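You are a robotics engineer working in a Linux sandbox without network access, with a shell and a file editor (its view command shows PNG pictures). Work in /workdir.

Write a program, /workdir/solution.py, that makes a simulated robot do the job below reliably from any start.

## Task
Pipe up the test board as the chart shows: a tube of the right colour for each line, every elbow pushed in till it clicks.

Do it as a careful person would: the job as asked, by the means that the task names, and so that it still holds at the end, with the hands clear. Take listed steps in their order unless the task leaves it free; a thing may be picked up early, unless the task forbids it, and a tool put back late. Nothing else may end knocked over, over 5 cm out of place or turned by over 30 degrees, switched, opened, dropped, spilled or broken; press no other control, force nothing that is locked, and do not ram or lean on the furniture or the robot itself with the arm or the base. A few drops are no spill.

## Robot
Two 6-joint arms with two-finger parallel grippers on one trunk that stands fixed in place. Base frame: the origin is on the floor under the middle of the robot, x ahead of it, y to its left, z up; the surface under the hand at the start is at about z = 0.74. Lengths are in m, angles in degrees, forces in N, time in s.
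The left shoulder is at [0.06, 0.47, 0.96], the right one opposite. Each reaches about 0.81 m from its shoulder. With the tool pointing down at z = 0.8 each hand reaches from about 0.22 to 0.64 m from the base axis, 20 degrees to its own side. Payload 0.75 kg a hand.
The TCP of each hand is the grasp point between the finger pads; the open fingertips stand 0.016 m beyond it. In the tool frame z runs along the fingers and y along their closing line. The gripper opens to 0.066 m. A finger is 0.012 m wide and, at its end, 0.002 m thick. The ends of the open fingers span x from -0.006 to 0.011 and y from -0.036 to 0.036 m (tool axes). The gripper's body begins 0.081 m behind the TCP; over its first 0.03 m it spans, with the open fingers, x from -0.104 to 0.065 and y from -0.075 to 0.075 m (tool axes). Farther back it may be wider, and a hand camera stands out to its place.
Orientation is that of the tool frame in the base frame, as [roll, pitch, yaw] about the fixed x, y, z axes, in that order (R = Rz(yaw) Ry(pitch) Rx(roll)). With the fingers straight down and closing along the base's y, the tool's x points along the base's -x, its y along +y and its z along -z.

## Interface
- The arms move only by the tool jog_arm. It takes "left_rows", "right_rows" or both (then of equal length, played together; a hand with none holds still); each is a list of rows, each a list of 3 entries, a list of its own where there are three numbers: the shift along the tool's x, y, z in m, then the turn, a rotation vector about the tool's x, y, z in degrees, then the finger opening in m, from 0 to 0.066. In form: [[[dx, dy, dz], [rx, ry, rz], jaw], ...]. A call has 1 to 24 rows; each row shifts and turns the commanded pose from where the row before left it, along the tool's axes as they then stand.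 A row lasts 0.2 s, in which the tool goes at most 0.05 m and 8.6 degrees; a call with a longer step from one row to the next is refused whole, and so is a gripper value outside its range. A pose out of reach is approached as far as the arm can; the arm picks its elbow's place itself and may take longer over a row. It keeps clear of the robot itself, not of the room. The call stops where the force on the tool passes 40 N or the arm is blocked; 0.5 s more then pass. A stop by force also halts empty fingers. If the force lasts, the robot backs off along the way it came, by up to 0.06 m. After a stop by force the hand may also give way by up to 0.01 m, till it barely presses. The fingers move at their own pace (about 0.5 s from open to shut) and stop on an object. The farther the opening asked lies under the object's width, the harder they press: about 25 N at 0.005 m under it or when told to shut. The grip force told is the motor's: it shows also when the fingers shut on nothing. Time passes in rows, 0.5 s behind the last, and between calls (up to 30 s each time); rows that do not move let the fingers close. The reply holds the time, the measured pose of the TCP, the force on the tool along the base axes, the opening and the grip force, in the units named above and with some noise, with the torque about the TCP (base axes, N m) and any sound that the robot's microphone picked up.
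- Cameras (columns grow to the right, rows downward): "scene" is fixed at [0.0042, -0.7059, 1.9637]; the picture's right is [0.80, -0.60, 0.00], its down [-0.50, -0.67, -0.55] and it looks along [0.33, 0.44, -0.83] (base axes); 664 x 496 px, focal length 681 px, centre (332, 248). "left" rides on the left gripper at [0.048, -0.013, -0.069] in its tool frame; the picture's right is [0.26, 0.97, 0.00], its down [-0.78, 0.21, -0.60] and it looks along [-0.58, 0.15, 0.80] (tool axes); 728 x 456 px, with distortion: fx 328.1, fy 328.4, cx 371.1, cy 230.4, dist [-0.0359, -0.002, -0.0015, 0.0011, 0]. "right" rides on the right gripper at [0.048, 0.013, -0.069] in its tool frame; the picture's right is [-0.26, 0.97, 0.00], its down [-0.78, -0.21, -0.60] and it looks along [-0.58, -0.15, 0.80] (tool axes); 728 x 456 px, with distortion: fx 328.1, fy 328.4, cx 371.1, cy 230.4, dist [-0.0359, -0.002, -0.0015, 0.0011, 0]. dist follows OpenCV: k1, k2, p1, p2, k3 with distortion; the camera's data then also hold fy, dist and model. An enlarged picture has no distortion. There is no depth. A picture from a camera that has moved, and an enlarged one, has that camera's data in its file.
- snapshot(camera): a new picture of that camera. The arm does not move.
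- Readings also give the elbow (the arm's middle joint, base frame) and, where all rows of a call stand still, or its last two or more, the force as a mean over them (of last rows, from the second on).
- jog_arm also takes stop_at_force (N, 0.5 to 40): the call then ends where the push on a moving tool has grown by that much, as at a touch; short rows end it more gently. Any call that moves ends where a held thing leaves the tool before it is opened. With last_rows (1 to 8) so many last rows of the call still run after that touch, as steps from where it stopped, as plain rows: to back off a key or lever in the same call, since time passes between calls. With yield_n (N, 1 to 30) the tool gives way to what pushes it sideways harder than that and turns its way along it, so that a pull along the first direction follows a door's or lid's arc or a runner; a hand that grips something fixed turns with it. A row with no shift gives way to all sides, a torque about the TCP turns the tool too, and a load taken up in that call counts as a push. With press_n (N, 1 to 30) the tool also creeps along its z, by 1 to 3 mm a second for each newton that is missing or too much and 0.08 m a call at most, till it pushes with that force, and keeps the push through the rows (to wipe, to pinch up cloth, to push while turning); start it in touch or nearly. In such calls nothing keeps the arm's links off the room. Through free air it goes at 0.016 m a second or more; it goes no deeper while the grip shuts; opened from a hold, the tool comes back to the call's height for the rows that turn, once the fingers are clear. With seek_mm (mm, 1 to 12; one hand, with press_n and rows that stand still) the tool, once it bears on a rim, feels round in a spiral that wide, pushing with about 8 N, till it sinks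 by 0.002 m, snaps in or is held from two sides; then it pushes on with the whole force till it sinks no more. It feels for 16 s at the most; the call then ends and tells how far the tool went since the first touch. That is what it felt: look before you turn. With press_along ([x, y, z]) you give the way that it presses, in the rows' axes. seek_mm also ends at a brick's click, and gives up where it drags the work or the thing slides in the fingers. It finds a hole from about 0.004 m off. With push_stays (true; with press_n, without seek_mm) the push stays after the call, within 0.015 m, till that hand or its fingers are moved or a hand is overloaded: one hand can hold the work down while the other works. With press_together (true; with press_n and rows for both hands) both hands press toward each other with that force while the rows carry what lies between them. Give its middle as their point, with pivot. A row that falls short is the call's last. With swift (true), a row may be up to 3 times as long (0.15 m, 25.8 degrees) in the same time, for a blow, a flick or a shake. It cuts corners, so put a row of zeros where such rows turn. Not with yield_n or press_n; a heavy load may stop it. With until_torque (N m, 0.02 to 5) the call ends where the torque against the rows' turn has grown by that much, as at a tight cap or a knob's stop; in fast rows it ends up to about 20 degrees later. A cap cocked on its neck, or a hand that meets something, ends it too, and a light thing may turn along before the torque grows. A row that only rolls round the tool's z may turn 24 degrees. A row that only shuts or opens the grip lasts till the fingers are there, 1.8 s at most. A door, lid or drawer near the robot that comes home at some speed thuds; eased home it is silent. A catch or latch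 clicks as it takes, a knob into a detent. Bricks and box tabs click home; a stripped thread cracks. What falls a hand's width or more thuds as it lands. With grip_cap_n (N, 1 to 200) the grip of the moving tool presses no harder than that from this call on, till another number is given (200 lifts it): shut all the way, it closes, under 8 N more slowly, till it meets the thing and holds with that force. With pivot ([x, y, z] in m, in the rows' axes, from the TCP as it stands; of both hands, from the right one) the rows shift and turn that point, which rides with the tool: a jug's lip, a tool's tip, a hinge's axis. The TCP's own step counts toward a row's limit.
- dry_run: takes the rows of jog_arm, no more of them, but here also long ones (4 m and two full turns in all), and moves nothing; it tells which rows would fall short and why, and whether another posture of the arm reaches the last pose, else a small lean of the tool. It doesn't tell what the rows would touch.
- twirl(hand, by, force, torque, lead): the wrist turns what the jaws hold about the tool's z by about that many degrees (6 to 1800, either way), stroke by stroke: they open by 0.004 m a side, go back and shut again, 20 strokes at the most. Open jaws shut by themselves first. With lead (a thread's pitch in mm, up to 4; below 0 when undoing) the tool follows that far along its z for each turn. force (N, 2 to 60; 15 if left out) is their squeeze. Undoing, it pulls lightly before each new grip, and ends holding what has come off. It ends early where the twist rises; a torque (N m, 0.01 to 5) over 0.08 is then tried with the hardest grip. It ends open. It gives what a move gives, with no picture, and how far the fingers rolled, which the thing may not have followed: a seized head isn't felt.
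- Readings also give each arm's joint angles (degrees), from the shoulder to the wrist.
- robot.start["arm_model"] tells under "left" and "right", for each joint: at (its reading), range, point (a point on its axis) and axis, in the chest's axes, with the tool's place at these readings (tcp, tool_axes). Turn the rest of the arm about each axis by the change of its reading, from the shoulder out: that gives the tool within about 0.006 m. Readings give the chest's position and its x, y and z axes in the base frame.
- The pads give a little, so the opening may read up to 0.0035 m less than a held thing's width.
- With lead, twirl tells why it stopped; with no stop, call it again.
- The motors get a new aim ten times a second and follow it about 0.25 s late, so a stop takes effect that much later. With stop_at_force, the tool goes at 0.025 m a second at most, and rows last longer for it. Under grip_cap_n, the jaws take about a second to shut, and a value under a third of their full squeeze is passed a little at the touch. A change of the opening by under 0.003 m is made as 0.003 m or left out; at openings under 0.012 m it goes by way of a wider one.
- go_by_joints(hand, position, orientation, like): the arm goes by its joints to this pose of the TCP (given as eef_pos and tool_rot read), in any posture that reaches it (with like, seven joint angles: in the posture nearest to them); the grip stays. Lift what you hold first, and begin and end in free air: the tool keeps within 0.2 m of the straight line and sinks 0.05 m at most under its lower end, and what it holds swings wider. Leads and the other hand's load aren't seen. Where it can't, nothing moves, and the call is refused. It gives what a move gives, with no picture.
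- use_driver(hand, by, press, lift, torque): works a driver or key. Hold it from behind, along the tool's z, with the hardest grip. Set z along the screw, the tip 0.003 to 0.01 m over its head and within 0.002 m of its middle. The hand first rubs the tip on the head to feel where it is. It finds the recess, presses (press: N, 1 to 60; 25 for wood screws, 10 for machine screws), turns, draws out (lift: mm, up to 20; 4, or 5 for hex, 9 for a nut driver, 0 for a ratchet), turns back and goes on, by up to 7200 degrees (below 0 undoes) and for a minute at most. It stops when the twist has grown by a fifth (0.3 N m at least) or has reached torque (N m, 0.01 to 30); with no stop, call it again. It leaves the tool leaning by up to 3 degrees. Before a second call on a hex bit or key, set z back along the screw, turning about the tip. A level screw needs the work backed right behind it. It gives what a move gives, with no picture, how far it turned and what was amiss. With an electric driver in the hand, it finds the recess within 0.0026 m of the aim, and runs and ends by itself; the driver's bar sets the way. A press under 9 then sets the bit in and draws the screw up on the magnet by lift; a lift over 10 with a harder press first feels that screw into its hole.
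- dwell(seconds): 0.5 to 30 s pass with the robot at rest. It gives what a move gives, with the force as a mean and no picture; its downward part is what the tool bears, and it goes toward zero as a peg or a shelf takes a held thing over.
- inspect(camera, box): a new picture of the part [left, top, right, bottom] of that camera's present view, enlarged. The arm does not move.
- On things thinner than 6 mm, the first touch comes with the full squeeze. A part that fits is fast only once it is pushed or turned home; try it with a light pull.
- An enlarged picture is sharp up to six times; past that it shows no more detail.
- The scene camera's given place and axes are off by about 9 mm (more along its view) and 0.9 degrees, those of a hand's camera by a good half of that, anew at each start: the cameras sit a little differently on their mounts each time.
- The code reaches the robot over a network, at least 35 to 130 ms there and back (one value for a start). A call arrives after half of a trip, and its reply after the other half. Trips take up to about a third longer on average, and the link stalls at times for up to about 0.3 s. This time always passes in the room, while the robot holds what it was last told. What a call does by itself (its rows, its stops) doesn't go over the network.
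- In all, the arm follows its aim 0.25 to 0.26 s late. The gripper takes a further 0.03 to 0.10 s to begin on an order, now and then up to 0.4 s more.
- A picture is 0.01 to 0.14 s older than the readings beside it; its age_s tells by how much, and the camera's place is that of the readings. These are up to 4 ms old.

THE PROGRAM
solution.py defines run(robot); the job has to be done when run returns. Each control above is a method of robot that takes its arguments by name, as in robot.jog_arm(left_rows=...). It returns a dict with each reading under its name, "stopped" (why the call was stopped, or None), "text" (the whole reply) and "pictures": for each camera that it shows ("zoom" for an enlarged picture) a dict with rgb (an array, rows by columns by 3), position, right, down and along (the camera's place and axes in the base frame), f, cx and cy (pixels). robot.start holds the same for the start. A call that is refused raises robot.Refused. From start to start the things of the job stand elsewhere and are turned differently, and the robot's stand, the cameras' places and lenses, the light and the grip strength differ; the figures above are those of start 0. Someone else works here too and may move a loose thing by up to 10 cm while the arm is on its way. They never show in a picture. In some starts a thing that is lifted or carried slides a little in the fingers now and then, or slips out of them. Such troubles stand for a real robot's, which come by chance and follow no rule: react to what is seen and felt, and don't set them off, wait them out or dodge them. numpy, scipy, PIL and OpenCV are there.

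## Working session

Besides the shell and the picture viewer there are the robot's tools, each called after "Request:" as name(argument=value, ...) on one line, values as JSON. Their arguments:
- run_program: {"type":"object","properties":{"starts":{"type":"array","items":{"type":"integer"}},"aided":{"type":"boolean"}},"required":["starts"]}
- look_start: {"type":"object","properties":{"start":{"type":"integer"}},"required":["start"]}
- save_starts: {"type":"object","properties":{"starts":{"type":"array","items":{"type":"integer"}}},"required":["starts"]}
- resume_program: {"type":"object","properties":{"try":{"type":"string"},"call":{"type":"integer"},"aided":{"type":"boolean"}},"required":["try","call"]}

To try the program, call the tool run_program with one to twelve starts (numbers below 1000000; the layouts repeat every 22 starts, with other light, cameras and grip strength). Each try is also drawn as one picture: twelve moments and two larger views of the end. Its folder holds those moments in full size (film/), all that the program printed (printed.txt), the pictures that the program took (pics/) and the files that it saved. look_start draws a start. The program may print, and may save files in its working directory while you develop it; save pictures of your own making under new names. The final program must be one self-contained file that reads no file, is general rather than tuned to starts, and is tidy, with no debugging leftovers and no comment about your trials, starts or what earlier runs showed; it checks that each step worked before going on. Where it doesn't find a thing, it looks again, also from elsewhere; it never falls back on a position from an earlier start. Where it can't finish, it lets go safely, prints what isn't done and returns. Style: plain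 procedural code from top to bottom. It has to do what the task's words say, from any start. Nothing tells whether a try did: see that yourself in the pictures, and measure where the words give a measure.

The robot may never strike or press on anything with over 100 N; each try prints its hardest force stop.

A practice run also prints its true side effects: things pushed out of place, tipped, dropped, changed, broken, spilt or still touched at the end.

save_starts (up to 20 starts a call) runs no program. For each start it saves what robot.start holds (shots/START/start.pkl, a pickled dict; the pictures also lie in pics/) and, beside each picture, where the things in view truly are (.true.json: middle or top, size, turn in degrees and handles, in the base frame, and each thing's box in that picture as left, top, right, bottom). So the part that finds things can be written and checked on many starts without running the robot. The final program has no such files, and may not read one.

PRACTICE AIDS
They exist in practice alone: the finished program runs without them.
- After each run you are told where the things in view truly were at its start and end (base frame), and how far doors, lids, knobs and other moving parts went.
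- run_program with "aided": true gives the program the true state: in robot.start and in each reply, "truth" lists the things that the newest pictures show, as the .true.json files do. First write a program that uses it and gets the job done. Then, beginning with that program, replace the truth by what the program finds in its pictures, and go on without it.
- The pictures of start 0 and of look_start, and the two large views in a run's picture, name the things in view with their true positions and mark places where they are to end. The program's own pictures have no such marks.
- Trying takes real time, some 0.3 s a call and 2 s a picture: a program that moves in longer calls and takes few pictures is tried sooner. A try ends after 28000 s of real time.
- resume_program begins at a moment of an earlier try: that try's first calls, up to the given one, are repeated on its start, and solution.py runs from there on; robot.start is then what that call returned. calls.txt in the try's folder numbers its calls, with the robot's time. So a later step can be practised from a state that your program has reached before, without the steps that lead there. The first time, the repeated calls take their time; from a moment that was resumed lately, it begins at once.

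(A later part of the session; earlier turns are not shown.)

```bash
cd /workdir && cat src/z_main.py
```

```text
# ---------------------------------------------------------------- the job

def park(hand):
    travel(hand, tool_pose([0.33, -0.42 * SIDE[hand], 1.02], 10 * DEG, 0, 0))


def make_room(hand):
    """Draw a hand back to its own side as far as its tube allows, turning it as little as may be."""
    if -SIDE[hand] * tool(hand)[1, 3] < 0.25:
        draw, costs = world.dice.uniform, np.zeros(1000)
        spots = draw([0.25, 0.25, 0.95], [0.45, 0.4, 1.15], (1000, 3)) * [1, -SIDE[hand], 1]
        if world.grip[hand] and world.anchor is not None:
            spots = world.anchor + draw([-0.15, 0.03, 0.04], [0.1, 0.2, 0.14], (1000, 3)) * [1, -SIDE[hand], 1]
            costs = 20 * SIDE[hand] * spots[:, 1]
        go_to_first(best_postures({hand: eased_poses(hand, spots, 0.6)}, costs), "make room")


def body_option(hand, port):
    """The grip on an elbow's body; the grasps with which the hand can seat it in a port are the cheapest."""
    grasps = body_grasps(np.append(LEANS, np.array([-25, 20, 55, 70, 90, 110]) * DEG))
    costs = np.array([seating_cost(hand, port, inverse(grasp)) for grasp in grasps[:len(LEANS)]])
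    return "body", grasps, np.append(np.minimum(costs - costs.min(), 2), [2.5] * (len(grasps) - len(LEANS)))


def reach_cost(hand, port):
    """How hard it is for a hand to seat an elbow in a port, at best."""
    return min(seating_cost(hand, port, inverse(grasp)) for grasp in body_grasps(LEANS))


def can_seat(hand, port):
    """Whether a hand holds the elbow so that it can well be seated in a port."""
    grip = world.grip[hand]
    return grip.kind == "body" and seating_cost(hand, port, grip.elbow) < reach_cost(hand, port) + 2


def take_other_end(taker):
    """Let the tube hang straight down from the other hand, and take its lower elbow by the stem."""
    world.hanging = world.hanging * UP
    make_room(taker)
    bring_outlet(OTHER[taker], meeting_points(4000), 0, "let the tube hang")
    take_free_end(taker, [stem_option()], True)


def take_first_end(picker, inserter, port):
    """Pass a tube that has just been picked up to the other hand: by the near elbow, or failing that the far one."""
    taker = OTHER[picker]
    if world.mishaps in (2, 4, 5):
        return take_other_end(taker)
    options = [body_option(inserter, port)] if taker == inserter and world.mishaps < 3 else []
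    present(picker)
    take_free_end(taker, options + [stem_option()], False)
    let_go(picker)


def open_ports(line):
    return [port for port in line.ports if port not in world.filled]


def in_order(lines):
    """The lines from the middle of the board's right to its left, as slack tubes tend to fall over to the right."""
    sequence = ["P", "AUX", "B", "A", "X", "IN", *PORTS]
    return sorted(lines, key=lambda line: min(sequence.index(port) for port in line.ports))


def open_lines():
    """The lines still to do; those that had to be begun anew come last."""
    return sorted((line for line in world.lines if open_ports(line)), key=lambda line: line.restarts)


def next_tube(areas):
    """Area, hand, tube, grasp and line to go on with: a tube that lies on top and is easy to take."""
    options, lines = [], open_lines()
    for area in areas:
        tubes = world.tubes[area]
        for tube, hand in itertools.product(tubes, pickers(area)):
            wanted = [line for line in lines if line.colour == tube.colour and not tube.seated]
            aside = np.abs(place(inverse(world.board), tube.line)[:, 0]).min()
            if wanted and (area != "board" or aside < 0.15 and tube.colour in world.strayed):
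                grasp = tube_grasp(hand, tube, tubes)
                misses = sum(length(tube.line - spot).min() < 0.01 for spot in world.missed)
                cost = (min(grasp.cost, 50) + 4 * burden(tube, tubes) + max(0, -tube.score - 5)
                        + 0.5 * lines.index(wanted[0]) + misses + 30 * aside * (area == "board"))
                options.append((cost, (area, hand, tube, grasp, wanted[0])))
    return min(options, key=lambda option: option[0], default=(0, None))[1]


def choose_tube():
    """Look for the next tube: first over the board if one may have come to lie there, then on the sides."""
    if world.strayed:
        survey("board")
        choice = next_tube(["board"])
        if choice:
            return choice
        world.strayed = set()
    while True:
        for area in sorted(world.unsure):
            survey(area)
            world.unsure.discard(area)
        choice = next_tube(HANDS)
        if not choice:
            world.unsure, world.strayed = set(HANDS), set(COLOURS)
            raise Setback("no tube was found for a line")
        if choice[0] == world.last_survey:
            return choice
        world.unsure.add(choice[0])


def begin_line(line):
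    world.line, world.colour, world.anchor = line, line.colour, None
    world.last_survey, world.stretched, world.steps = None, False, 0


def fetch_tube():
    """Choose the next tube and its line, and pick it up."""
    area, hand, tube, grasp, line = choose_tube()
    begin_line(line)
    line.inserter = min(HANDS, key=lambda side: sum(reach_cost(side, port) for port in line.ports))
    hard_to_see = VALVE_PORTS if line.colour == "blue" else ()
    line.ports.sort(key=lambda port: (port in hard_to_see, length(mouth(port)[:2] - [0.35, 0])))
    note("next", hand, line, grasp.cost, burden(tube, world.tubes[area]))
    world.missed.append(grasp.path[grasp.at] if np.isfinite(grasp.cost) else tube.line[0])
    park(OTHER[hand])
    if world.mishaps % 4 == 3 or not unrack(hand, tube):
        if not np.isfinite(grasp.cost):
            raise Setback("the tube lies out of reach")
        pick(hand, grasp)
        world.tubes[area] = [other for other in world.tubes[area] if other is not tube]
        world.strayed.discard(line.colour)
    world.missed.pop()


def check_port():
    """Make sure of the next port whose elbow is in doubt."""
    port = max(world.doubtful, key=lambda port: SIDE[world.line.inserter] * -mouth(port)[1])
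    if world.mishaps < 4 and not press_again(port):
        world.filled.remove(port)
        world.strayed |= {line.colour for line in world.lines if port in line.ports}
    world.doubtful.remove(port)


def redo_line(line):
    """Take up a tube again that is seated at one end only."""
    port, = world.filled & set(line.ports)
    begin_line(line)
    world.mishaps = line.restarts
    line.restarts += 1
    park(OTHER[line.inserter])
    world.doubtful.add(port)
    unplug(line.inserter, port)
    world.strayed.discard(line.colour)


def start_afresh():
    """Put down a tube with which there is no getting on."""
    world.line.restarts += 1
    if world.entered or world.mishaps > 8:
        world.entered = False
        world.strayed.add(world.colour)
        for hand in holders():
            let_go(hand)
    if len(holders()) == 2:
        give_up_end(world.line.inserter)
    for hand in holders():
        put_down(hand)


def next_step():
    """Do what comes next, going by what the hands hold."""
    check_grips()
    for hand in HANDS:
        if not world.grip[hand] and room_gaps(arm_balls(hand, joints(hand))) < 0.015:
            draw_back(hand, 0.04 * UP)
    if not holders() and not world.entered:
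        half_done = [line for line in world.lines if len(open_ports(line)) == 1]
        return check_port() if world.doubtful else redo_line(half_done[0]) if half_done else fetch_tube()
    world.steps += 1
    inserter, helper, port = world.line.inserter, OTHER[world.line.inserter], open_ports(world.line)[0]
    pinching = [hand for hand in holders() if world.grip[hand].kind == "tube"]
    if world.entered and (world.mishaps < 8 or world.clicked):
        seat(inserter, port)
    elif world.mishaps > 5 or world.steps > 30:
        start_afresh()
    elif pinching and len(holders()) == 2:
        give_up_end(pinching[0])
    elif pinching:
        take_first_end(pinching[0], inserter, port)
    elif holders() == [helper] and world.blocked == port:
        clear_port(inserter, port)
    elif holders() == [helper]:
        take_over(inserter, *body_option(inserter, port))
    elif len(holders()) == 2:
        if not world.stretched:
            world.stretched = True
            stretch()
        if can_seat(inserter, port) and world.mishaps < 2:
            seat(inserter, port)
        else:
            give_up_end(inserter)
    elif can_seat(inserter, port) and world.anchor is None:
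        take_other_end(helper)
    elif can_seat(inserter, port) and world.mishaps != 2:
        seat(inserter, port)
    elif world.grip[inserter].kind == "body" and (world.anchor is not None or world.mishaps < 2):
        take_over(helper, *stem_option())
    else:
        take_other_end(helper)


def begin(robot):
    """Set up all that the program keeps in mind."""
    start = robot.start
    chest = np.round(start["chest position"], 3)
    world.robot, world.dice = robot, np.random.default_rng(0)
    world.shoulder = {hand: chest + start["arm_model"][hand]["point"][1] for hand in HANDS}

    # First guesses, which the calibration replaces.
    world.calibration = np.zeros(31)
    world.offset = {hand: np.zeros(6) for hand in HANDS}  # from the joints' readings to their true angles
    world.mount = {hand: nominal_mount(hand) for hand in HANDS}  # the cameras' poses on the tools
    world.board = frame(turn(2, -np.pi / 2), [0.46, -0.03, TABLE_Z + PORT_HEIGHT])
    world.chart, world.chart_box = chart_pose(world.board, np.zeros(3)), ((-0.36, -0.17, -0.3), (0.36, 0.15, 0.03))

    # The loose tubes.
    world.tubes, world.last_survey = {area: [] for area in HANDS + ("board",)}, None
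    world.unsure = set(HANDS)  # sides of the table that have to be looked over
    world.strayed = set()  # colours of tubes that may lie on the board
    world.missed = []  # spots at which a pinch failed

    # The progress.
    world.lines, world.line, world.mishaps = [], None, 0
    world.filled = set()  # ports whose elbow has clicked
    world.doubtful = set()  # those of them that have to be pressed once more
    world.visits = dict.fromkeys(PORTS, 0)
    world.blocked = None  # a port over which a tube may run
    world.entered = world.clicked = False  # how far the elbow in work has got with its port
    world.anchor, world.span = None, SPAN  # where the first end of the tube in work is seated, and its leash

    # The arms.
    world.read = {}
    take_readings(start)
    world.command, world.adrift = dict(world.read), set(HANDS)
    world.grip, world.jaw = dict.fromkeys(HANDS), dict.fromkeys(HANDS, JAW_OPEN)
    world.camera_bias = {hand: start["pictures"][hand]["position"] - (tool(hand) @ world.mount[hand])[:3, 3]
                         for hand in HANDS}
    world.lens = {hand: make_view(hand, start["pictures"][hand]) for hand in HANDS}


def prepare():
    """Calibrate the arms and read the chart."""
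    for tries_left in (2, 1, 0):
        try:
            calibrate()
            world.lines = in_order(read_chart())
            return
        except TROUBLES:
            note("SETBACK", trouble())
            world.mishaps += 1
            if not tries_left:
                raise


def work():
    """Take step after step till all lines are done; after a setback, go on from where things stand."""
    world.mishaps = 0
    for _ in range(300):
        checkpoint()
        try:
            if not open_lines() and not world.doubtful:
                return
            next_step()
            world.mishaps = 0
        except TROUBLES:
            note("SETBACK", trouble())
            world.mishaps += 1
            if world.mishaps > 20:
                raise
    raise Setback("there were too many setbacks")


def unseen_ports(hand):
    """Look over the finished board; returns the ports in which no elbow of their line's colour is seen."""
    park(OTHER[hand])
    views, unseen = look_over(hand, np.array([seat_of(port) for port in PORTS]), 6, 0.25), set()
    for line in world.lines:
        maps = [stack_maps(view, [has_colour(view, line.colour)]) for view in views]
        for port in line.ports:
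            note("final", port, evidence(views, maps, seat_of(port) + 0.003 * AROUND, 0.1)[0].mean())
            if evidence(views, maps, seat_of(port) + 0.003 * AROUND, 0.1)[0].mean() < 0.3:
                unseen.add(port)
    return unseen


def pipe_up():
    """Work till the board is seen to be as the chart shows it."""
    for hand in HANDS + HANDS[:1]:
        work()
        world.doubtful |= unseen_ports(hand)
        if not world.doubtful:
            return
    raise Setback("an elbow is felt in its port but not seen")


def clear_hands():
    """Put down what is still held, and draw both hands back to their sides."""
    for _ in range(3):
        try:
            if holders():
                start_afresh()
            for hand in sorted(HANDS, key=lambda hand: SIDE[hand] * tool(hand)[1, 3]):
                park(hand)
            return
        except TROUBLES:
            world.mishaps += 5


def run(robot):
    begin(robot)
    try:
        prepare()
        pipe_up()
    except TROUBLES as setback:
        sure = world.filled - world.doubtful
        undone = ["-".join(line.ports) for line in world.lines if not sure.issuperset(line.ports)]
        rest = ", ".join(undone) or ("the last look at the board" if world.lines else "all lines")
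        print(f"Not done: {rest} ({setback}).")
    clear_hands()
```

```bash
cd /workdir && cat src/a_head.py src/f_table.py; cat dev/full.sh; cat dev/build.py
```

```text
"""Pipe up the pneumatic test board as its chart shows.

The hand cameras find the board, calibrate the arms on its ports and read the chart. Each tube is
then pinched off the table and passed between the hands till one holds an elbow by its body and the
other the far elbow by its stem. The first hand feels for the port's bore and pushes till it hears
the click, takes the second elbow over and seats it in the same way. At the end each elbow is pressed
once more and the board is looked over. Every step is checked by picture, grip or sound; after a
setback the work goes on from what the hands hold and the cameras see.

Lengths are in metres and angles in radians; a pose is a 4 x 4 matrix.
"""
import itertools
import time
from types import SimpleNamespace as Record

import cv2
import numpy as np
from scipy.spatial.transform import Rotation

cv2.setNumThreads(1)
DEG = np.pi / 180
HANDS = ("left", "right")
OTHER = {"left": "right", "right": "left"}
UP = np.array([0.0, 0.0, 1.0])
FLAT = np.array([1.0, 1.0, 0.0])
world = Record()  # all that the program knows; filled by begin()


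class Setback(Exception):
    """A step did not work out; the caller makes things safe and tries again."""


TROUBLES = Setback, ValueError, LookupError, cv2.error  # the others come of pictures that show nothing to go by


# ---------------------------------------------------------------- geometry

def unit(v):
    return v / np.maximum(np.linalg.norm(v, axis=-1, keepdims=True), 1e-12)


def length(v):
    return np.linalg.norm(v, axis=-1)


def turn(axis, angle):
    """Rotation matrices about the x, y or z axis (0, 1, 2)."""
    angle = np.asarray(angle, float)
    i, j = (axis + 1) % 3, (axis + 2) % 3
    rot = np.zeros(angle.shape + (3, 3))
    rot[..., axis, axis] = 1
    rot[..., i, i] = rot[..., j, j] = np.cos(angle)
    rot[..., j, i] = np.sin(angle)
    rot[..., i, j] = -rot[..., j, i]
    return rot


def frame(rot=np.eye(3), origin=(0, 0, 0)):
    rot, origin = np.asarray(rot, float), np.asarray(origin, float)
    pose = np.zeros(np.broadcast_shapes(rot.shape[:-2], origin.shape[:-1]) + (4, 4))
    pose[..., :3, :3], pose[..., :3, 3], pose[..., 3, 3] = rot, origin, 1
    return pose


def inverse(pose):
    rot = np.swapaxes(pose[..., :3, :3], -1, -2)
    return frame(rot, -(rot @ pose[..., :3, 3:])[..., 0])


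def place(pose, points):
    """Points given in the frame(s) `pose`, in the outer frame."""
    points = np.asarray(points, float)
    if points.ndim == 1:
        return pose[..., :3, :3] @ points + pose[..., :3, 3]
    return points @ np.swapaxes(pose[..., :3, :3], -1, -2) + pose[..., None, :3, 3]


def shifted(pose, shift):
    return frame(pose[..., :3, :3], pose[..., :3, 3] + shift)


def nudge(v):
    """The frame(s) of a rotation vector v[:3] and a shift v[3:6]."""
    rot = Rotation.from_rotvec(v[..., :3].reshape(-1, 3)).as_matrix()
    return frame(rot.reshape(v.shape[:-1] + (3, 3)), v[..., 3:6])


def rotvec(rot):
    return Rotation.from_matrix(rot).as_rotvec()


def nudge_between(a, b):
    """The six numbers of the nudge that takes the frame(s) a to b."""
    step = inverse(a) @ b
    return np.concatenate([rotvec(step[..., :3, :3]), step[..., :3, 3]], axis=-1)


def misfit(a, b):
    """Distance and angle between two poses."""
    return length(a[:3, 3] - b[:3, 3]), length(rotvec(a[:3, :3].T @ b[:3, :3]))


def angle_between(a, b):
    return np.arccos(np.clip(np.sum(unit(a) * unit(b), axis=-1), -1, 1))


def lattice(middle, half, step):
    """A grid of points that reaches `half` from its middle along each axis."""
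    return middle + np.stack(np.meshgrid(*[np.arange(-h, h + step / 2, step) for h in half], indexing="ij"), axis=-1)


def angle_grid(*degrees):
    """All combinations of the given angles, in radians."""
    return [angles.ravel() * DEG for angles in np.meshgrid(*degrees)]


def improve(x, errors, slack, stiffness):
    """One robust Gauss-Newton step for the unknowns x, which `stiffness` ties to zero; and their cost before it."""
    probes = 0.0002 * np.eye(len(stiffness) + 1, len(stiffness), -1)
    error = errors(x[..., None, :] + probes)
    error, slope = error[..., 0, :], (error[..., 1:, :] - error[..., :1, :]) / 0.0002
    weighted = slope / (1 + (error[..., None, :] / slack) ** 2)
    step = np.linalg.solve(weighted @ np.swapaxes(slope, -1, -2) + np.diag(stiffness),
                           weighted @ error[..., None] + (stiffness * x)[..., None])[..., 0]
    return x - step, np.log1p((error / slack) ** 2).sum(axis=-1) + x ** 2 @ stiffness / slack ** 2


# ---------------------------------------------------------------- arm kinematics

SIDE = {"left": -1, "right": 1}
UPPER_ARM = np.array([0.05955, 0.0, 0.3])
FOREARM, WRIST_TO_TCP = 0.3, 0.1997
JOINT_LOW = np.array([-170, -30, 20, -168, 14, -170]) * DEG
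JOINT_HIGH = np.array([170, 66, 152, 168, 121, 170]) * DEG


def arm_chain(hand, q):
    """The arm's middle joint, its wrist and the tool's pose at joint angles q."""
    side = SIDE[hand]
    base = turn(2, side * q[..., 0])
    fore = base @ turn(1, q[..., 1] + q[..., 2])
    rot = fore @ turn(2, side * q[..., 3]) @ turn(1, q[..., 4]) @ turn(2, side * q[..., 5])
    middle = world.shoulder[hand] + base @ turn(1, q[..., 1]) @ UPPER_ARM
    wrist = middle + FOREARM * fore[..., 2]
    return middle, wrist, frame(rot, wrist + WRIST_TO_TCP * rot[..., 2])


def forward(hand, q):
    """The tool's pose at joint angles q."""
    return arm_chain(hand, q)[2]


def solve_joints(hand, pose):
    """Joint angles for the tool pose(s), and the margin to the nearest joint limit."""
    side, upper = SIDE[hand], length(UPPER_ARM)
    kink = np.arctan2(UPPER_ARM[0], UPPER_ARM[2])
    wrist = pose[..., :3, 3] - WRIST_TO_TCP * pose[..., :3, 2] - world.shoulder[hand]
    cosine = (length(wrist) ** 2 - upper ** 2 - FOREARM ** 2) / (2 * upper * FOREARM)
    bend = np.arccos(np.clip(cosine, -1, 1))
    swing = np.arctan2(wrist[..., 1], wrist[..., 0])
    lean = (np.arctan2(length(wrist[..., :2]), wrist[..., 2])
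            - np.arctan2(FOREARM * np.sin(bend), upper + FOREARM * np.cos(bend)))
    rest = np.swapaxes(turn(2, swing) @ turn(1, lean + bend), -1, -2) @ pose[..., :3, :3]
    q = np.stack([side * swing, lean - kink, bend + kink,
                  side * np.arctan2(rest[..., 1, 2], rest[..., 0, 2]),
                  np.arccos(np.clip(rest[..., 2, 2], -1, 1)),
                  side * np.arctan2(rest[..., 2, 1], -rest[..., 2, 0])], axis=-1)
    return q, np.where(cosine > 1, -1.0, joint_margin(hand, q))


def joint_margin(hand, q):
    read = q - world.offset[hand]
    return np.minimum(read - JOINT_LOW, JOINT_HIGH - read).min(axis=-1)


def joints_for_reading(hand, near, pose):
    """The joint readings near `near` that go with the finer reading of the tool's pose."""
    poses = forward(hand, near + np.vstack([np.zeros(6), 1e-5 * np.eye(6)]))
    poses = np.concatenate([poses, pose[None]])
    gaps = np.hstack([(poses[1:, :3, 3] - poses[0, :3, 3]) / 1e-4,
                      rotvec(poses[1:, :3, :3] @ poses[0, :3, :3].T) / (0.04 * DEG)])
    slope = gaps[:6].T / 1e-5
    return near + np.linalg.solve(slope.T @ slope + np.eye(6) / (0.1 * DEG) ** 2, slope.T @ gaps[6])


def tool_pose(point, tilt, heading, roll):
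    """The tool at `point`, tilted from straight down toward `heading`, rolled about itself."""
    return frame(turn(2, heading) @ turn(1, np.pi - np.asarray(tilt)) @ turn(2, roll), point)



# ---------------------------------------------------------------- finding the tubes on the table

def table_points(area, step):
    """Points all over an area of the table: a hand's side, or the part round the board."""
    if area == "board":
        return lattice(world.board[:3, 3] - PORT_HEIGHT * UP, (0.25, 0.33, 0), step).reshape(-1, 3)
    return lattice(np.array([0.48, -0.02 - 0.28 * SIDE[area], TABLE_Z]), (0.27, 0.25, 0), step).reshape(-1, 3)


def unhidden(view):
    """The pixels of a hand's picture that its own open fingers leave free."""
    mask = np.ones(view.rgb.shape[:2], np.uint8)
    balls = hand_balls(view.hand, JAW_OPEN)[:FINGER_BALLS]
    middles = place(view.pose @ inverse(world.mount[view.hand]), balls[:, :3])
    for pixel, radius in zip(project(view, middles), (balls[:, 3] + 0.003) / pixel_size(view, middles)):
        cv2.circle(mask, pixel.astype(int).tolist(), int(radius), 0, -1)
    return mask


def look_over(hand, points, count, distance=0.34, facing=UP):
    """Pictures that between them show each point of a surface from several directions."""
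    draw, lens = world.dice.uniform, world.lens[hand]
    aims = points[world.dice.integers(len(points), size=2000)]
    poses = aim_camera(hand, aims, distance * draw(0.9, 1.15, 2000), draw(0, 55 + 50 * (1 - facing[2]), 2000) * DEG,
                       outward(hand, points.mean(axis=0)) + draw(-90, 90, 2000) * DEG, draw(-np.pi, np.pi, 2000), 0.4)
    q, margin = solve_joints(hand, poses)
    q = q[(margin > 8 * DEG) & (poses[:, 2, 3] > 0.92)][:500]
    q = q[gaps_at({hand: q}) > 0.03]
    cameras = camera_at(hand, q)
    pixels, sights = project(lens, points, cameras), points - cameras[:, None, :3, 3]
    worth = (in_picture(lens, pixels, 8) * sample(unhidden(lens), pixels)
             * np.clip(2 + 5 * (-unit(sights) @ facing - 0.9), 0, 1)
             * np.clip(3.5 - 2 * length(sights) / distance, 0, 1))
    seen, novelty, chosen = np.zeros(len(points)), np.ones(worth.shape), []
    for _ in range(count):
        n = np.argmax((worth * novelty) @ 0.55 ** seen)
        seen += worth[n] * novelty[n]
        novelty = np.minimum(novelty, 1 - worth[n] * np.maximum(0, 1 - angle_between(sights, sights[n]) / (25 * DEG)))
        chosen.append(q[n])
    views = []
    set_jaw(hand, JAW_OPEN)
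    while chosen:
        if go({hand: chosen.pop(int(np.argmin(length(np.array(chosen) - joints(hand)))))}):
            views.append(snapshot(hand))
    if not views:
        raise Setback(f"the {hand} arm finds no way to look")
    return views


def evidence(views, maps, points, prior=0.7):
    """The mean, over the views that show each point, of what their maps hold there."""
    total, count = 0, 0
    for view, image in zip(views, maps):
        pixels = project(view, points)
        values = sample(image, pixels) * in_picture(view, pixels)[..., None]
        total, count = total + values[..., 1:], count + values[..., :1]
    return total / (count + prior), count[..., 0]


def stack_maps(view, layers):
    """Maps for `evidence`: where the picture counts, and the layers there."""
    return np.float32(np.dstack([np.ones(view.rgb.shape[:2])] + layers) * unhidden(view)[..., None])


def dim_valve(view, strength):
    """Over the valve, count only what is bluer than the valve itself."""
    corners = np.int32(project(view, place(world.board, BLUE_VALVE)).clip(-9999, 9999))
    valve = (cv2.fillConvexPoly(np.zeros(strength.shape, np.uint8), cv2.convexHull(corners), 1) > 0) & (strength > 0.2)
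    if valve.any():
        strength[valve] = np.maximum(1.6 * (strength[valve] - np.median(strength[valve])), 0)


def colour_maps(views, colour):
    """For each view, how much each pixel looks like the middle of a tube, and of an elbow."""
    maps = []
    for view in views:
        pixels = np.dstack(np.meshgrid(*[np.linspace(0, size - 1, 16) for size in view.rgb.shape[1::-1]]))
        sights = rays(view, pixels)
        depth = (view.pose[2, 3] - TABLE_Z) / np.maximum(-sights[:, 2], 0.3) * (sights @ view.pose[:3, 2])
        scale = cv2.resize((depth / view.focal[0]).reshape(16, 16), view.rgb.shape[1::-1])
        strength = colour_strength(view, colour)
        if colour == "blue":
            dim_valve(view, strength)
        strength -= np.maximum(cv2.morphologyEx(strength, cv2.MORPH_OPEN, np.ones((41, 41))), -0.1)
        thin = depth_in(stands_out(strength, 0.3)) * scale
        thick = depth_in(stands_out(strength, 0.55)) * scale if colour == "blue" else thin
        maps.append(stack_maps(view, [cv2.GaussianBlur(np.clip((thin + 0.003) / 0.005, 0, 1), (0, 0), 0.7),
                                      np.clip((thick - 0.0028) / 0.003, 0, 1) * (thick < 0.012)]))
    return maps


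def find_elbows(views, maps, ground, top):
    """Middles of the coloured lumps that the views show over the points `ground`, up to a height."""
    ground = ground[room_distance(ground + (top - 0.015) * UP) > 0.003]
    layers = [evidence(views, maps, ground + z * UP)[0][..., 1] > 0.15 for z in np.arange(0.008, top, 0.012)]
    column = lattice((top / 2 + 0.002) * UP, (0.001, 0.001, top / 2 - 0.002), 0.002).reshape(-1, 3)
    points = (ground[np.any(layers, axis=0)][:, None] + column).reshape(-1, 3)
    elbows, maps = [], [image.copy() for image in maps]
    while len(points):
        score = evidence(views, maps, points)[0][:, 1]
        if score.max() < 0.3:
            break
        gaps = length(points - points[score.argmax()])
        elbows.append(np.average(points, axis=0, weights=(gaps < 0.01) * np.maximum(score - 0.6 * score.max(), 0)))
        for view, image in zip(views, maps):
            cv2.circle(image, project(view, elbows[-1]).astype(int).tolist(),
                       int(0.016 / max(pixel_size(view, elbows[-1]), 1e-4)), (0.5, 0, 0), -1)
        points = points[score > 0.25]
    return np.array(elbows).reshape(-1, 3)


STEP, STUB = 0.005, 0.02  # between the points of a traced tube, and from an elbow's middle to the first of them


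def first_in_cell(states, size):
    """Which of the states are the first in their cell of a grid."""
    return np.sort(np.unique(np.floor(states / size) @ 331.0 ** np.arange(states.shape[1]), return_index=True)[1])


def trace(views, maps, start, ends):
    """For each of `ends`, the best line of the tube's colour to it from `start`, with its score."""
    heads = unit(lattice(0, (4, 4, 4), 1).reshape(-1, 3) + 0.01)
    lines, scores = (start + STUB * heads)[:, None], np.zeros(len(heads))
    bends = np.array([[0, 0]] + [[bend * np.cos(a), bend * np.sin(a)]
                                 for bend, count in ((0.16, 6), (0.4, 8), (0.8, 8), (1.5, 8))
                                 for a in np.arange(count) * 2 * np.pi / count])
    best = [(-np.inf, None)] * len(ends)
    for count in range(1, 50):
        aside = unit(np.cross(heads, UP + 0.001))
        onward = unit(heads[:, None] + bends @ np.stack([aside, np.cross(aside, heads)], axis=1))
        points = lines[:, -1:] + STEP * onward
        again = (length(points[:, :, None] - lines[:, None, :-3]) < 0.004).any(axis=2)
        total = (scores[:, None] + evidence(views, maps, points)[0] @ [1, -0.5] - 0.7 - 0.3 * length(bends) ** 1.3
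                 - 0.7 * again - 300 * np.maximum(0, TABLE_Z - points[..., 2])).ravel()
        order, states = np.argsort(-total), np.concatenate([points, 0.005 * onward], axis=2).reshape(-1, 6)
        order = order[first_in_cell(states[order], 0.0028)]
        leaders = first_in_cell(states[order], 0.008)[:90]
        order = order[np.union1d(leaders, np.arange(min(50, len(order))))]
        lines = np.concatenate([lines[order // len(bends)], points.reshape(-1, 1, 3)[order]], axis=1)
        heads, scores = onward.reshape(-1, 3)[order], total[order]
        for n, end in enumerate(ends):
            arrived = (scores - 300 * np.maximum(0, length(lines[:, -1] + STUB * heads - end) - 0.007)
                       - 120 * np.abs(STUB + count * STEP + length(lines[:, -1] - end) - TUBE_LENGTH))
            if arrived.max() > best[n][0]:
                best[n] = arrived.max(), np.vstack([start, lines[arrived.argmax()], end])
    return best


def find_tubes(views, ground, top):
    """The tubes that the views show: colour, middle line from elbow to elbow, and whether they are seated."""
    tubes = []
    for colour in COLOURS:
        maps, found = colour_maps(views, colour), []
        loose = find_elbows(views, maps, ground, top)
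        for line in world.lines:
            ends = np.array([seat_of(port) - BULK[2] * UP for port in line.ports])
            if line.colour == colour and world.filled.issuperset(line.ports) and length(ground - ends[0]).min() < top:
                loose = loose[length(loose[:, None] - ends).min(axis=1) > 0.018]
                (score, path), = trace(views, maps, ends[0], ends[1:])
                tubes.append(Record(colour=colour, line=path, score=score, seated=True))
        for a, start in enumerate(loose):
            found += [(score, {a, b}, path) for b, (score, path) in enumerate(trace(views, maps, start, loose))
                      if a != b and score > -14]
        used = set()
        for score, ends, path in sorted(found, key=lambda entry: -entry[0]):
            taken = np.vstack([np.zeros(3)] + [tube.line for tube in tubes if tube.colour == colour])
            if not used & ends and np.mean(length(path[:, None] - taken).min(axis=1) < 0.005) < 0.4:
                used |= ends
                tubes.append(Record(colour=colour, line=path, score=score, seated=False))
    return tubes
#!/bin/bash
cat > /workdir/solution.py <<EOT
import sys; sys.path.insert(0,'/workdir/dev')
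from harness import *
def run(robot):
    drive(robot,stop=lambda w,P:${1:-False})
EOT
"""build the self-contained program from the parts"""
import glob,re,ast,sys
text=''.join(open(f).read() for f in sorted(glob.glob('/workdir/src/*.py')) if 'y_note' not in f)
text=''.join(l for l in text.splitlines(True) if not re.match(r'\s+(note\(|checkpoint\(\))',l))
text=re.sub(r'\n{4,}','\n\n\n',text); text=re.sub(r'([^\n])\n\n# ----',r'\1\n\n\n# ----',text)
tree=ast.parse(text)
import builtins
top={n.name for n in tree.body if isinstance(n,(ast.FunctionDef,ast.ClassDef))}|{t.id for n in tree.body if isinstance(n,ast.Assign) for x in n.targets for t in ast.walk(x) if isinstance(t,ast.Name)}
top|={(a.asname or a.name) for n in tree.body if isinstance(n,(ast.Import,ast.ImportFrom)) for a in n.names}
used={n.id for n in ast.walk(tree) if isinstance(n,ast.Name) and isinstance(n.ctx,ast.Load)}
print('unused:',top-used-{'run'})
for f in tree.body:
    if isinstance(f,ast.FunctionDef):
        st={n.id for n in ast.walk(f) if isinstance(n,ast.Name) and isinstance(n.ctx,ast.Store)}|{a.arg for n in ast.walk(f) if isinstance(n,ast.arguments) for a in n.args+[x for x in (n.kwarg,n.vararg) if x]}|{n.name for n in ast.walk(f) if isinstance(n,(ast.FunctionDef,ast.ExceptHandler)) and n is not f and n.name}
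        ld={n.id for n in ast.walk(f) if isinstance(n,ast.Name) and isinstance(n.ctx,ast.Load)}
        if ld-st-top-set(dir(builtins)): print(f.name,'unknown',ld-st-top-set(dir(builtins)))
        if st-ld-{'_'}: print(f.name,'unused local',st-ld-{'_'})
        if st&top: print(f.name,'shadows',st&top)
open(sys.argv[1] if len(sys.argv)>1 else '/workdir/solution.py','w').write(text); print(len(text.splitlines()),'lines, longest',max(map(len,text.splitlines())))
```

```bash
cd /workdir && wc src/*.py && cat src/b_move.py
```

```text
   189   1065   7452 src/a_head.py
   193    982   7937 src/b_move.py
   240   1681  12255 src/b_room.py
   101    543   4523 src/c_camera.py
   158   1154   8436 src/d_board.py
   174   1217   9082 src/e_elbow.py
   172   1150   9582 src/f_table.py
    92    575   5064 src/f_z_chart.py
   412   2576  21111 src/g_take.py
   238   1493  11935 src/h_pick.py
   411   2408  18629 src/i_insert.py
    34    136   1506 src/y_note.py
   328   1576  13475 src/z_main.py
  2742  16556 130987 total

# ---------------------------------------------------------------- moving

JAW_OPEN = 0.066
STICTION = np.array([0.15, 0.05, 0.36, 0.2, 0.2, 0.23]) * DEG  # half of each joint's dead band
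DRAG = np.array([0, 1.42, 0.22, 0, 0, 0]) * DEG  # what a metre of lever adds to that
SAG = np.array([0, 2.1, 1.35, 2.5, 1.2, 0]) * DEG  # how far each joint gives way for a metre of lever


def read_pose(reply, hand):
    rot = Rotation.from_euler("xyz", reply[hand + "_tool_rot"], degrees=True).as_matrix()
    return frame(rot, reply[hand + "_eef_pos"])


def listen(reply):
    """Keep in mind that an elbow was heard to click home or to pop out."""
    world.clicked |= "snap" in str(reply.get("heard"))
    if "pop" in str(reply.get("heard")):
        world.doubtful |= world.filled
    return reply


def take_readings(reply):
    """Keep a reply as the newest word on where the arms are."""
    world.reply, world.still = listen(reply), False
    for hand in HANDS:
        near = np.delete(reply[hand + "_joint angles"], 2) * DEG
        world.read[hand] = joints_for_reading(hand, near, read_pose(reply, hand))
    return reply


def joints(hand):
    """The true joint angles of an arm."""
    return world.read[hand] + world.offset[hand]


def tool(hand):
    """Where the tool truly is."""
    return forward(hand, joints(hand))


def opening(hand):
    return world.reply[hand + "_opening"]


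def slopes(hand, q, point=(0, 0, 0)):
    """How a point of the tool moves with each joint."""
    spots = place(forward(hand, q + 1e-5 * np.eye(7, 6, -1)), point)
    return (spots[1:] - spots[0]) / 1e-5


def sag(hand, q):
    """How far each joint's command has to lead for the arm's weight alone."""
    return SAG * slopes(hand, q)[:, 2]


def stiction(hand, q):
    """How much farther each joint's command has to lead before the joint moves."""
    return STICTION + DRAG * np.abs(slopes(hand, q)[:, 2])


def rows_through(hand, path):
    """Rows that take a hand's command along joint angles; what rounding drops from a row goes into the next."""
    pose, rows = forward(hand, world.command[hand]), []
    for target in forward(hand, path):
        step = nudge_between(pose, target)
        shift, twist = step[3:].round(4), (step[:3] / DEG).round(1)
        rows.append([shift.tolist(), twist.tolist(), world.jaw[hand]])
        pose = pose @ nudge(np.append(twist * DEG, shift))
    world.command[hand] = solve_joints(hand, pose)[0]
    return rows


def postures_at(path, marks, places):
    """The joint angles at places on a path whose postures lie at `marks`."""
    return np.stack([np.interp(places, marks, column) for column in path.T], axis=1)


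def rows_needed(hand, path, stride):
    """What share of a row each step of a fine path takes."""
    poses = forward(hand, path)
    steps = nudge_between(poses[:-1], poses[1:])
    return np.maximum.reduce([length(steps[:, 3:]) / stride, length(steps[:, :3]) / (7.5 * DEG),
                              np.abs(np.diff(path, axis=0)).max(axis=1) / (12 * DEG)])


def send(paths, stride=0.04, rest=0):
    """Play paths of commanded joint angles, one for each hand that is to move; the hands keep in step."""
    paths = {hand: postures_at(np.vstack([world.command[hand], path]), np.linspace(0, 1, len(path) + 1),
                               np.linspace(0, 1, 24 * len(path) + 1)) for hand, path in paths.items()}
    shares = np.max([rows_needed(hand, path, stride) for hand, path in paths.items()], axis=0)
    marks = np.append(0, np.cumsum(shares + 1e-9))
    count = int(marks[-1] * 1.05) + 1
    speed = np.concatenate([[0.5], np.ones(count - 1), [0.5]]) if count > 1 else np.ones(1)
    places = marks[-1] * np.append(np.cumsum(speed) / speed.sum(), np.ones(rest))
    for first in range(0, len(places), 24):
        batch = places[first:first + 24]
        jog({hand: rows_through(hand, postures_at(path, marks, batch)) for hand, path in paths.items()})


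def jog(rows, **options):
    """Play rows; if they are cut short, give the arms a known command again."""
    try:
        reply = take_readings(world.robot.jog_arm(**{hand + "_rows": rows[hand] for hand in rows}, **options))
        trouble = reply["stopped"] or next((key for key in reply if "out of reach" in key), None)
    except world.robot.Refused as refusal:
        trouble = str(refusal)
    if trouble:
        world.command, world.adrift = dict(world.read), set(HANDS)
        restart_commands()
        raise Setback(trouble)


def restart_commands():
    """Rows only tell steps, so send each arm whose command is in doubt to the pose that it has."""
    for hand in sorted(world.adrift):
        command = world.read[hand] + sag(hand, world.read[hand])
        pose = forward(hand, command)
        angles = Rotation.from_matrix(pose[:3, :3]).as_euler("xyz", degrees=True)
        try:
            reply = world.robot.go_by_joints(hand=hand, position=pose[:3, 3].tolist(), orientation=angles.tolist(),
                                             like=world.reply[hand + "_joint angles"])
        except world.robot.Refused:
            note("REFUSED", hand)
            continue
        world.command[hand] = command
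        if not take_readings(reply)["stopped"]:
            world.adrift.discard(hand)


def commands_for(hand, path):
    """Commands that bring the joints along `path` in spite of their weight and friction.

    A short correction had better fall short than overshoot."""
    least, path = 0.8 if len(path) < 4 else 1, np.vstack([joints(hand), path])
    lead = world.command[hand] - world.read[hand] - sag(hand, path[0])
    commands = []
    for before, after in zip(path[:-1], path[1:]):
        step, band = after - before, stiction(hand, after)
        kept = np.clip(np.sign(step) * lead, least * band, band + 0.45 * DEG)
        wanted = np.sign(step) * np.where(np.abs(step) > 2 * DEG, band, kept)
        lead = lead + np.minimum(np.abs(step) / (0.1 * DEG), 1) * (wanted - lead)
        commands.append(after - world.offset[hand] + sag(hand, after) + lead)
    return np.array(commands)


def follow(paths, **options):
    """Move along paths of true joint angles."""
    send({hand: commands_for(hand, path) for hand, path in paths.items()}, **options)


def straight(hand, target, start=None):
    """Joint angles along the straight way to a tool pose, or None where it cannot be gone."""
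    start = tool(hand) if start is None else start
    distance, angle = misfit(start, target)
    share = np.linspace(0, 1, int(max(distance / 0.02, angle / (8 * DEG))) + 2)[:, None]
    rot = Rotation.from_rotvec(share * rotvec(start[:3, :3].T @ target[:3, :3])).as_matrix()
    poses = frame(start[:3, :3] @ rot, start[:3, 3] + share * (target[:3, 3] - start[:3, 3]))
    q, margin = solve_joints(hand, poses)
    if margin[1:].min() < min(margin[0], 0) - 3 * DEG or np.abs(np.diff(q, axis=0)).max() > 45 * DEG:
        return None
    return q[1:]


def glide(hand, target, **options):
    """Move a tool straight to a pose close by."""
    path = straight(hand, target)
    if path is None:
        raise Setback("a pose is out of reach")
    follow({hand: path}, **options)


def draw_back(hand, shift):
    """Shift a hand as far along a way as its arm allows."""
    for share in (1, 0.6, 0.3):
        path = straight(hand, shifted(tool(hand), share * shift))
        if path is not None:
            return follow({hand: path}, stride=0.02)


def settle(hand, target, tolerance=0.0008, tries=5):
    """Bring the fingertips to a pose in free air, correcting by the readings."""
    for _ in range(tries):
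        distance, angle = misfit(tool(hand), target)
        if distance < tolerance and angle < 1.5 * DEG:
            break
        glide(hand, target, stride=0.015)
    return misfit(tool(hand), target)[0]


def set_jaw(hand, width, **options):
    world.jaw[hand] = float(width)
    jog({hand: [[[0, 0, 0], [0, 0, 0], float(width)]] * 2}, **options)
```

```bash
cd /workdir && cat src/b_room.py
```

```text
# ---------------------------------------------------------------- keeping clear

TABLE_Z, PORT_HEIGHT = 0.74, 0.033
TIP = 0.016  # from the tool's point to the fingertips
# What is screwed to the table, in mm from the board: x from and to, y from and to, height.
FIXTURES = np.array([
    (-155, 170, -128, 98, 10), (-143, 163, -120, 92, 30),  # the board and its blocks
    (-27, 13, 43, 83, 42), (130, 158, -105, 12, 45), (4, 18, -114, -100, 37),  # gauge, cylinder, start button
    (-372, -180, 106, 137, 18), (-372, -180, -166, -134, 18),  # the racks on the left
    (194, 340, 106, 137, 18), (194, 340, -166, -134, 18),  # the racks on the right
    (-800, -440, 92, 140, 135), (-800, -460, -15, 35, 40), (-800, -440, -114, -60, 50),  # the gear at the far left
]) / 1000


def hand_balls(hand, jaw):
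    """Balls (x, y, z, radius) in the tool's frame that fill the gripper; the fingers come first."""
    balls = []
    for z in (14.6, 11, 6, 0, -8, -18, -31, -46, -64):
        half, radius = min(6 + 0.3 * (16 - z), 25), min(1 + 0.22 * (16 - z), 15)
        balls += [(x, side * (jaw * 500 + radius), z, radius) for side in (-1, 1)
                  for x in np.linspace(radius - half, half - radius, int(0.7 * half / radius) + 1 + (z < 0))]
    balls += [(x, y, -95, 19) for x in (-6, 14) for y in (-61, -30, 0, 30, 61)]
    balls += [(53, 13 * SIDE[hand], -79, 16), (-87, -8, -116, 30), (-87, 8, -116, 30), (-48, 0, -122, 22),
              (0, 0, -125, 30), (0, 0, -160, 40), (0, 0, -200, 40)]
    return np.array(balls) / 1000


FINGER_BALLS = int((hand_balls("left", 0)[:, 2] > -0.07).sum())


def arm_balls(hand, q, jaw=None):
    """Middles and radii of the balls that fill a hand and its forearm."""
    middle, wrist, pose = arm_chain(hand, q)
    balls = hand_balls(hand, opening(hand) if jaw is None else jaw)
    forearm = wrist[..., None, :] + np.linspace(0.15, 1, 6)[:, None] * (middle - wrist)[..., None, :]
    return np.concatenate([place(pose, balls[:, :3]), forearm], axis=-2), np.append(balls[:, 3], [0.04] * 6)


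def ball_gaps(first, second):
    """The least gap between two sets of balls."""
    a, b = np.float32(first[0] - [0.45, 0, 0.9]), np.float32(second[0] - [0.45, 0, 0.9])
    squares = (a * a).sum(-1)[..., None] + (b * b).sum(-1)[..., None, :] - 2 * a @ np.swapaxes(b, -1, -2)
    return (np.sqrt(np.maximum(squares, 0)) - np.float32(first[1][:, None] + second[1])).min(axis=(-2, -1))


def box_distance(points, low, high):
    return length(np.maximum(np.maximum(np.asarray(low) - points, points - high), 0))


def room_distance(points):
    """How far points are from the table and from all that is fixed on it."""
    flat = points.reshape(-1, 3)
    x, y, z = np.float32(place(inverse(world.board), flat) + PORT_HEIGHT * UP).T
    distance = np.minimum(z, box_distance(place(inverse(world.chart), flat), *world.chart_box))
    for left, right, front, back, top in np.float32(FIXTURES):
        distance = np.minimum(distance, np.sqrt((x - np.clip(x, left, right)) ** 2 + (y - np.clip(y, front, back)) ** 2
                                                + np.maximum(z - top, 0) ** 2))
    return distance.reshape(points.shape[:-1])


def floor_under(balls, margin):
    """The height of the highest fixed thing under each ball, or within a margin of it."""
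    spots = place(inverse(world.board), balls[0])[..., None, :2]
    near = box_distance(spots, FIXTURES[:, [0, 2]], FIXTURES[:, [1, 3]]) < balls[1][:, None] + margin
    return TABLE_Z + (near * FIXTURES[:, 4]).max(axis=-1)


def stand_distance(points):
    """How far points are from the space that the robot keeps free round its own stand."""
    columns = [np.hypot(np.maximum(length((points - shoulder)[..., :2]) - 0.13, 0), np.maximum(points[..., 2] - 1.0, 0))
               for shoulder in world.shoulder.values()]
    return np.minimum.reduce(columns + [box_distance(points, (-1, -1, 0), (0.15, 1, TABLE_Z)) - 0.1,
                                        box_distance(points, (-1, -0.35, 0), (-0.05, 0.35, 2))])


def room_gaps(balls):
    """The least gap of a set of balls to the room and to the robot's stand."""
    return (np.minimum(room_distance(balls[0]), stand_distance(balls[0])) - balls[1]).min(axis=-1)


def gaps_at(postures, jaws={}):
    """The least gap of the arms to the room and to one another; an arm not named stays as it is."""
    balls = {hand: arm_balls(hand, postures.get(hand, joints(hand)), jaws.get(hand)) for hand in HANDS}
    gaps = ball_gaps(balls["left"], balls["right"])
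    for hand in postures:
        gaps = np.minimum(gaps, room_gaps(balls[hand]))
    return gaps


def reach_with_wrist(hand, points, wrists):
    """Joint angles that bring the tool to points with the wrist's three angles given."""
    upper, kink = length(UPPER_ARM), np.arctan2(UPPER_ARM[0], UPPER_ARM[2])
    fore = FOREARM * UP + WRIST_TO_TCP * (turn(2, SIDE[hand] * wrists[..., 0]) @ turn(1, wrists[..., 1]))[..., 2]
    span, crook = length(fore[..., ::2]), np.arctan2(fore[..., 0], fore[..., 2])
    x, y, z = np.moveaxis(points - world.shoulder[hand], -1, 0)
    out = np.sqrt(np.maximum(x * x + y * y - fore[..., 1] ** 2, 1e-6))
    bend = np.arccos(np.clip((out * out + z * z - upper ** 2 - span ** 2) / (2 * upper * span), -1, 1))
    lean = np.arctan2(out, z) - np.arctan2(span * np.sin(bend), upper + span * np.cos(bend))
    swing = np.arctan2(y, x) - np.arctan2(fore[..., 1], out)
    return np.concatenate([np.stack([SIDE[hand] * swing, lean - kink, bend + kink - crook], axis=-1), wrists], axis=-1)


def leg(starts, ends):
    """Paths on which the tools go straight while the wrists turn evenly."""
    spans = {hand: [np.append(forward(hand, q)[:3, 3], q[3:]) for q in (starts[hand], ends[hand])] for hand in ends}
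    count = max(length(b[:3] - a[:3]) / 0.015 + np.abs(b[3:] - a[3:]).max() / (7 * DEG) for a, b in spans.values())
    lines = {hand: np.linspace(a, b, int(count) + 2) for hand, (a, b) in spans.items()}
    return {hand: reach_with_wrist(hand, line[:, :3], line[:, 3:]) for hand, line in lines.items()}


def plan_route(goals, room=0.015):
    """Paths to goal postures that keep clear of everything and spare the tube, by way of a third posture if need be."""
    starts = {hand: joints(hand) for hand in goals}

    def slack(paths):
        margin = np.min([joint_margin(hand, path) for hand, path in paths.items()], axis=0)
        return np.array([gaps_at(paths) - room, load_slack(paths), 0.1 * margin])

    first, last = (slack({hand: q[None] for hand, q in postures.items()}) for postures in (starts, goals))

    def shortfall(paths, low_start, low_end):
        values = slack(paths)
        steps = np.arange(values.shape[1])
        least = np.minimum(np.minimum(low_start + 0.002 * steps, low_end + 0.002 * steps[::-1]) - 0.002, 0)
        gaps, load, limits = (least - values).max(axis=1)
        return load if max(gaps, limits) <= 0 else np.inf

    direct = leg(starts, goals)
    strain = shortfall(direct, first, last)
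    best, least_strain = (direct, strain) if strain < 0.02 else (None, 0.02)
    for attempt in range(250):
        if least_strain <= 0.00008 * attempt:
            break
        stray = min(0.2 + attempt / 60, 1.5)
        share = world.dice.choice([0, 1, world.dice.uniform(), world.dice.uniform()])
        together = world.dice.normal([0, 0, 0.05], 0.07, 3)
        via = {}
        for hand, path in direct.items():
            q = path[int(share * (len(path) - 1))]
            spot = forward(hand, q)[:3, 3] + stray * (together + world.dice.normal(0, 0.04, 3))
            via[hand] = reach_with_wrist(hand, spot, q[3:] + stray * world.dice.normal(0, 0.6, 3))
        if shortfall({hand: q[None] for hand, q in via.items()}, 0.002, 0.002) < least_strain:
            there, on = leg(starts, via), leg(via, goals)
            strain = shortfall(there, first, 0)
            if strain < least_strain and (strain := max(strain, shortfall(on, 0, last))) < least_strain:
                best, least_strain = {hand: np.vstack([there[hand], on[hand][1:]]) for hand in goals}, strain
    return best


# ---------------------------------------------------------------- moving with a tube in the hands

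TUBE_LENGTH = 0.268  # from the middle of one elbow to the other's
OUTLET = np.array([0.028, 0, 0])  # in an elbow's frame, where its tube can begin to bend
SPAN, TAUT = 0.187, 0.204  # how far two such outlets may be apart: at ease, and at the most


def outlet(hand, q):
    """Where the long part of the tube leaves a hand."""
    return place(forward(hand, q), world.grip[hand].outlet)


def load_slack(postures, hands=None):
    """How far the tube in the hands is from being pulled taut, dragged or wound round one of `hands`."""
    both = {hand: postures.get(hand, joints(hand)) for hand in HANDS}
    ends = [outlet(hand, both[hand]) for hand in holders()]
    slack = np.ones(np.broadcast_shapes(*[q.shape[:-1] for q in both.values()]))
    if not ends:
        return slack
    hangs = len(ends) == 1 and world.anchor is None
    if len(ends) == 1:
        ends.append(ends[0] + world.hanging if hangs else world.anchor)
    share, chord = np.linspace(0, 1, 24), ends[1] - ends[0]
    tube = ends[0][..., None, :] + share[:, None] * chord[..., None, :], 0.004 + 0.015 * share * hangs
    carried = any(world.grip[hand] for hand in hands or postures)
    for hand in hands or (HANDS if carried else postures):
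        slack = np.minimum(slack, ball_gaps(tube, arm_balls(hand, both[hand])) - (0 if world.grip[hand] else 0.008))
    if not carried:
        return slack
    for hand, way in zip(holders(), (1, -1)):
        ahead = np.sum(way * unit(chord) * forward(hand, both[hand])[..., :3, 2], axis=-1)
        slack = np.minimum(slack, 0.05 * (ahead + (0.3 if world.grip[hand].kind == "stem" else 0.65)))
    span = world.span - sum(world.grip[hand].spent for hand in holders())
    return np.minimum(slack, room_gaps(tube) - 0.04 if hangs else 2 * (span - length(chord)))


def lenience():
    """How much less slack will do, after mishaps."""
    return 0.005 * min(world.mishaps, 3)


def go(goals, **options):
    """Move the arms to goal postures; False if no way was found."""
    restart_commands()
    paths = plan_route(goals)
    if paths:
        follow({hand: path[1:] for hand, path in paths.items()}, **options)
    return bool(paths)


def travel(hand, target, **options):
    """Move a tool to a pose by a free way."""
    q, margin = solve_joints(hand, target)
    if margin < -2 * DEG or not go({hand: q}, **options):
        raise Setback(f"the {hand} arm finds no free way")


def posture_cost(hand, poses):
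    """Joint angles for tool poses and how awkward they are; infinite where out of reach."""
    q, margin = solve_joints(hand, poses)
    return q, np.where(margin > 3 * DEG, np.exp(-np.abs(margin) / (8 * DEG)), np.inf)


def best_postures(poses, costs, room=0.02, fixed={}):
    """Numbers and joint angles of the tool poses at which all is clear, the cheapest first."""
    postures = {}
    for hand in poses:
        postures[hand], awkward = posture_cost(hand, poses[hand])
        costs = costs + awkward + 0.15 * length(postures[hand] - joints(hand))
    order = np.argsort(costs)[:min(np.isfinite(costs).sum(), 1000)]
    for first in range(0, len(order), 100):
        batch = {hand: q[order[first:first + 100]] for hand, q in postures.items()}
        both = {**{hand: q[None] for hand, q in fixed.items()}, **batch}
        clear = [room_gaps(arm_balls(hand, q)) > room for hand, q in batch.items()]
        clear.append(ball_gaps(*[arm_balls(hand, both.get(hand, joints(hand))) for hand in HANDS]) > room)
        clear.append(load_slack(both) > 0.002 - lenience())
        for n in np.nonzero(np.all(clear, axis=0))[0]:
            yield order[first + n], {**fixed, **{hand: q[n] for hand, q in batch.items()}}


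def go_to_first(choices, purpose, **options):
    """Go to the first of the postures to which there is a way, and return its number.

    A move without a purpose is one that can be done without."""
    for number, goals in itertools.islice(choices, 8):
        if go(goals, **options):
            return number
    if purpose:
        raise Setback("no way was found to " + purpose)
```

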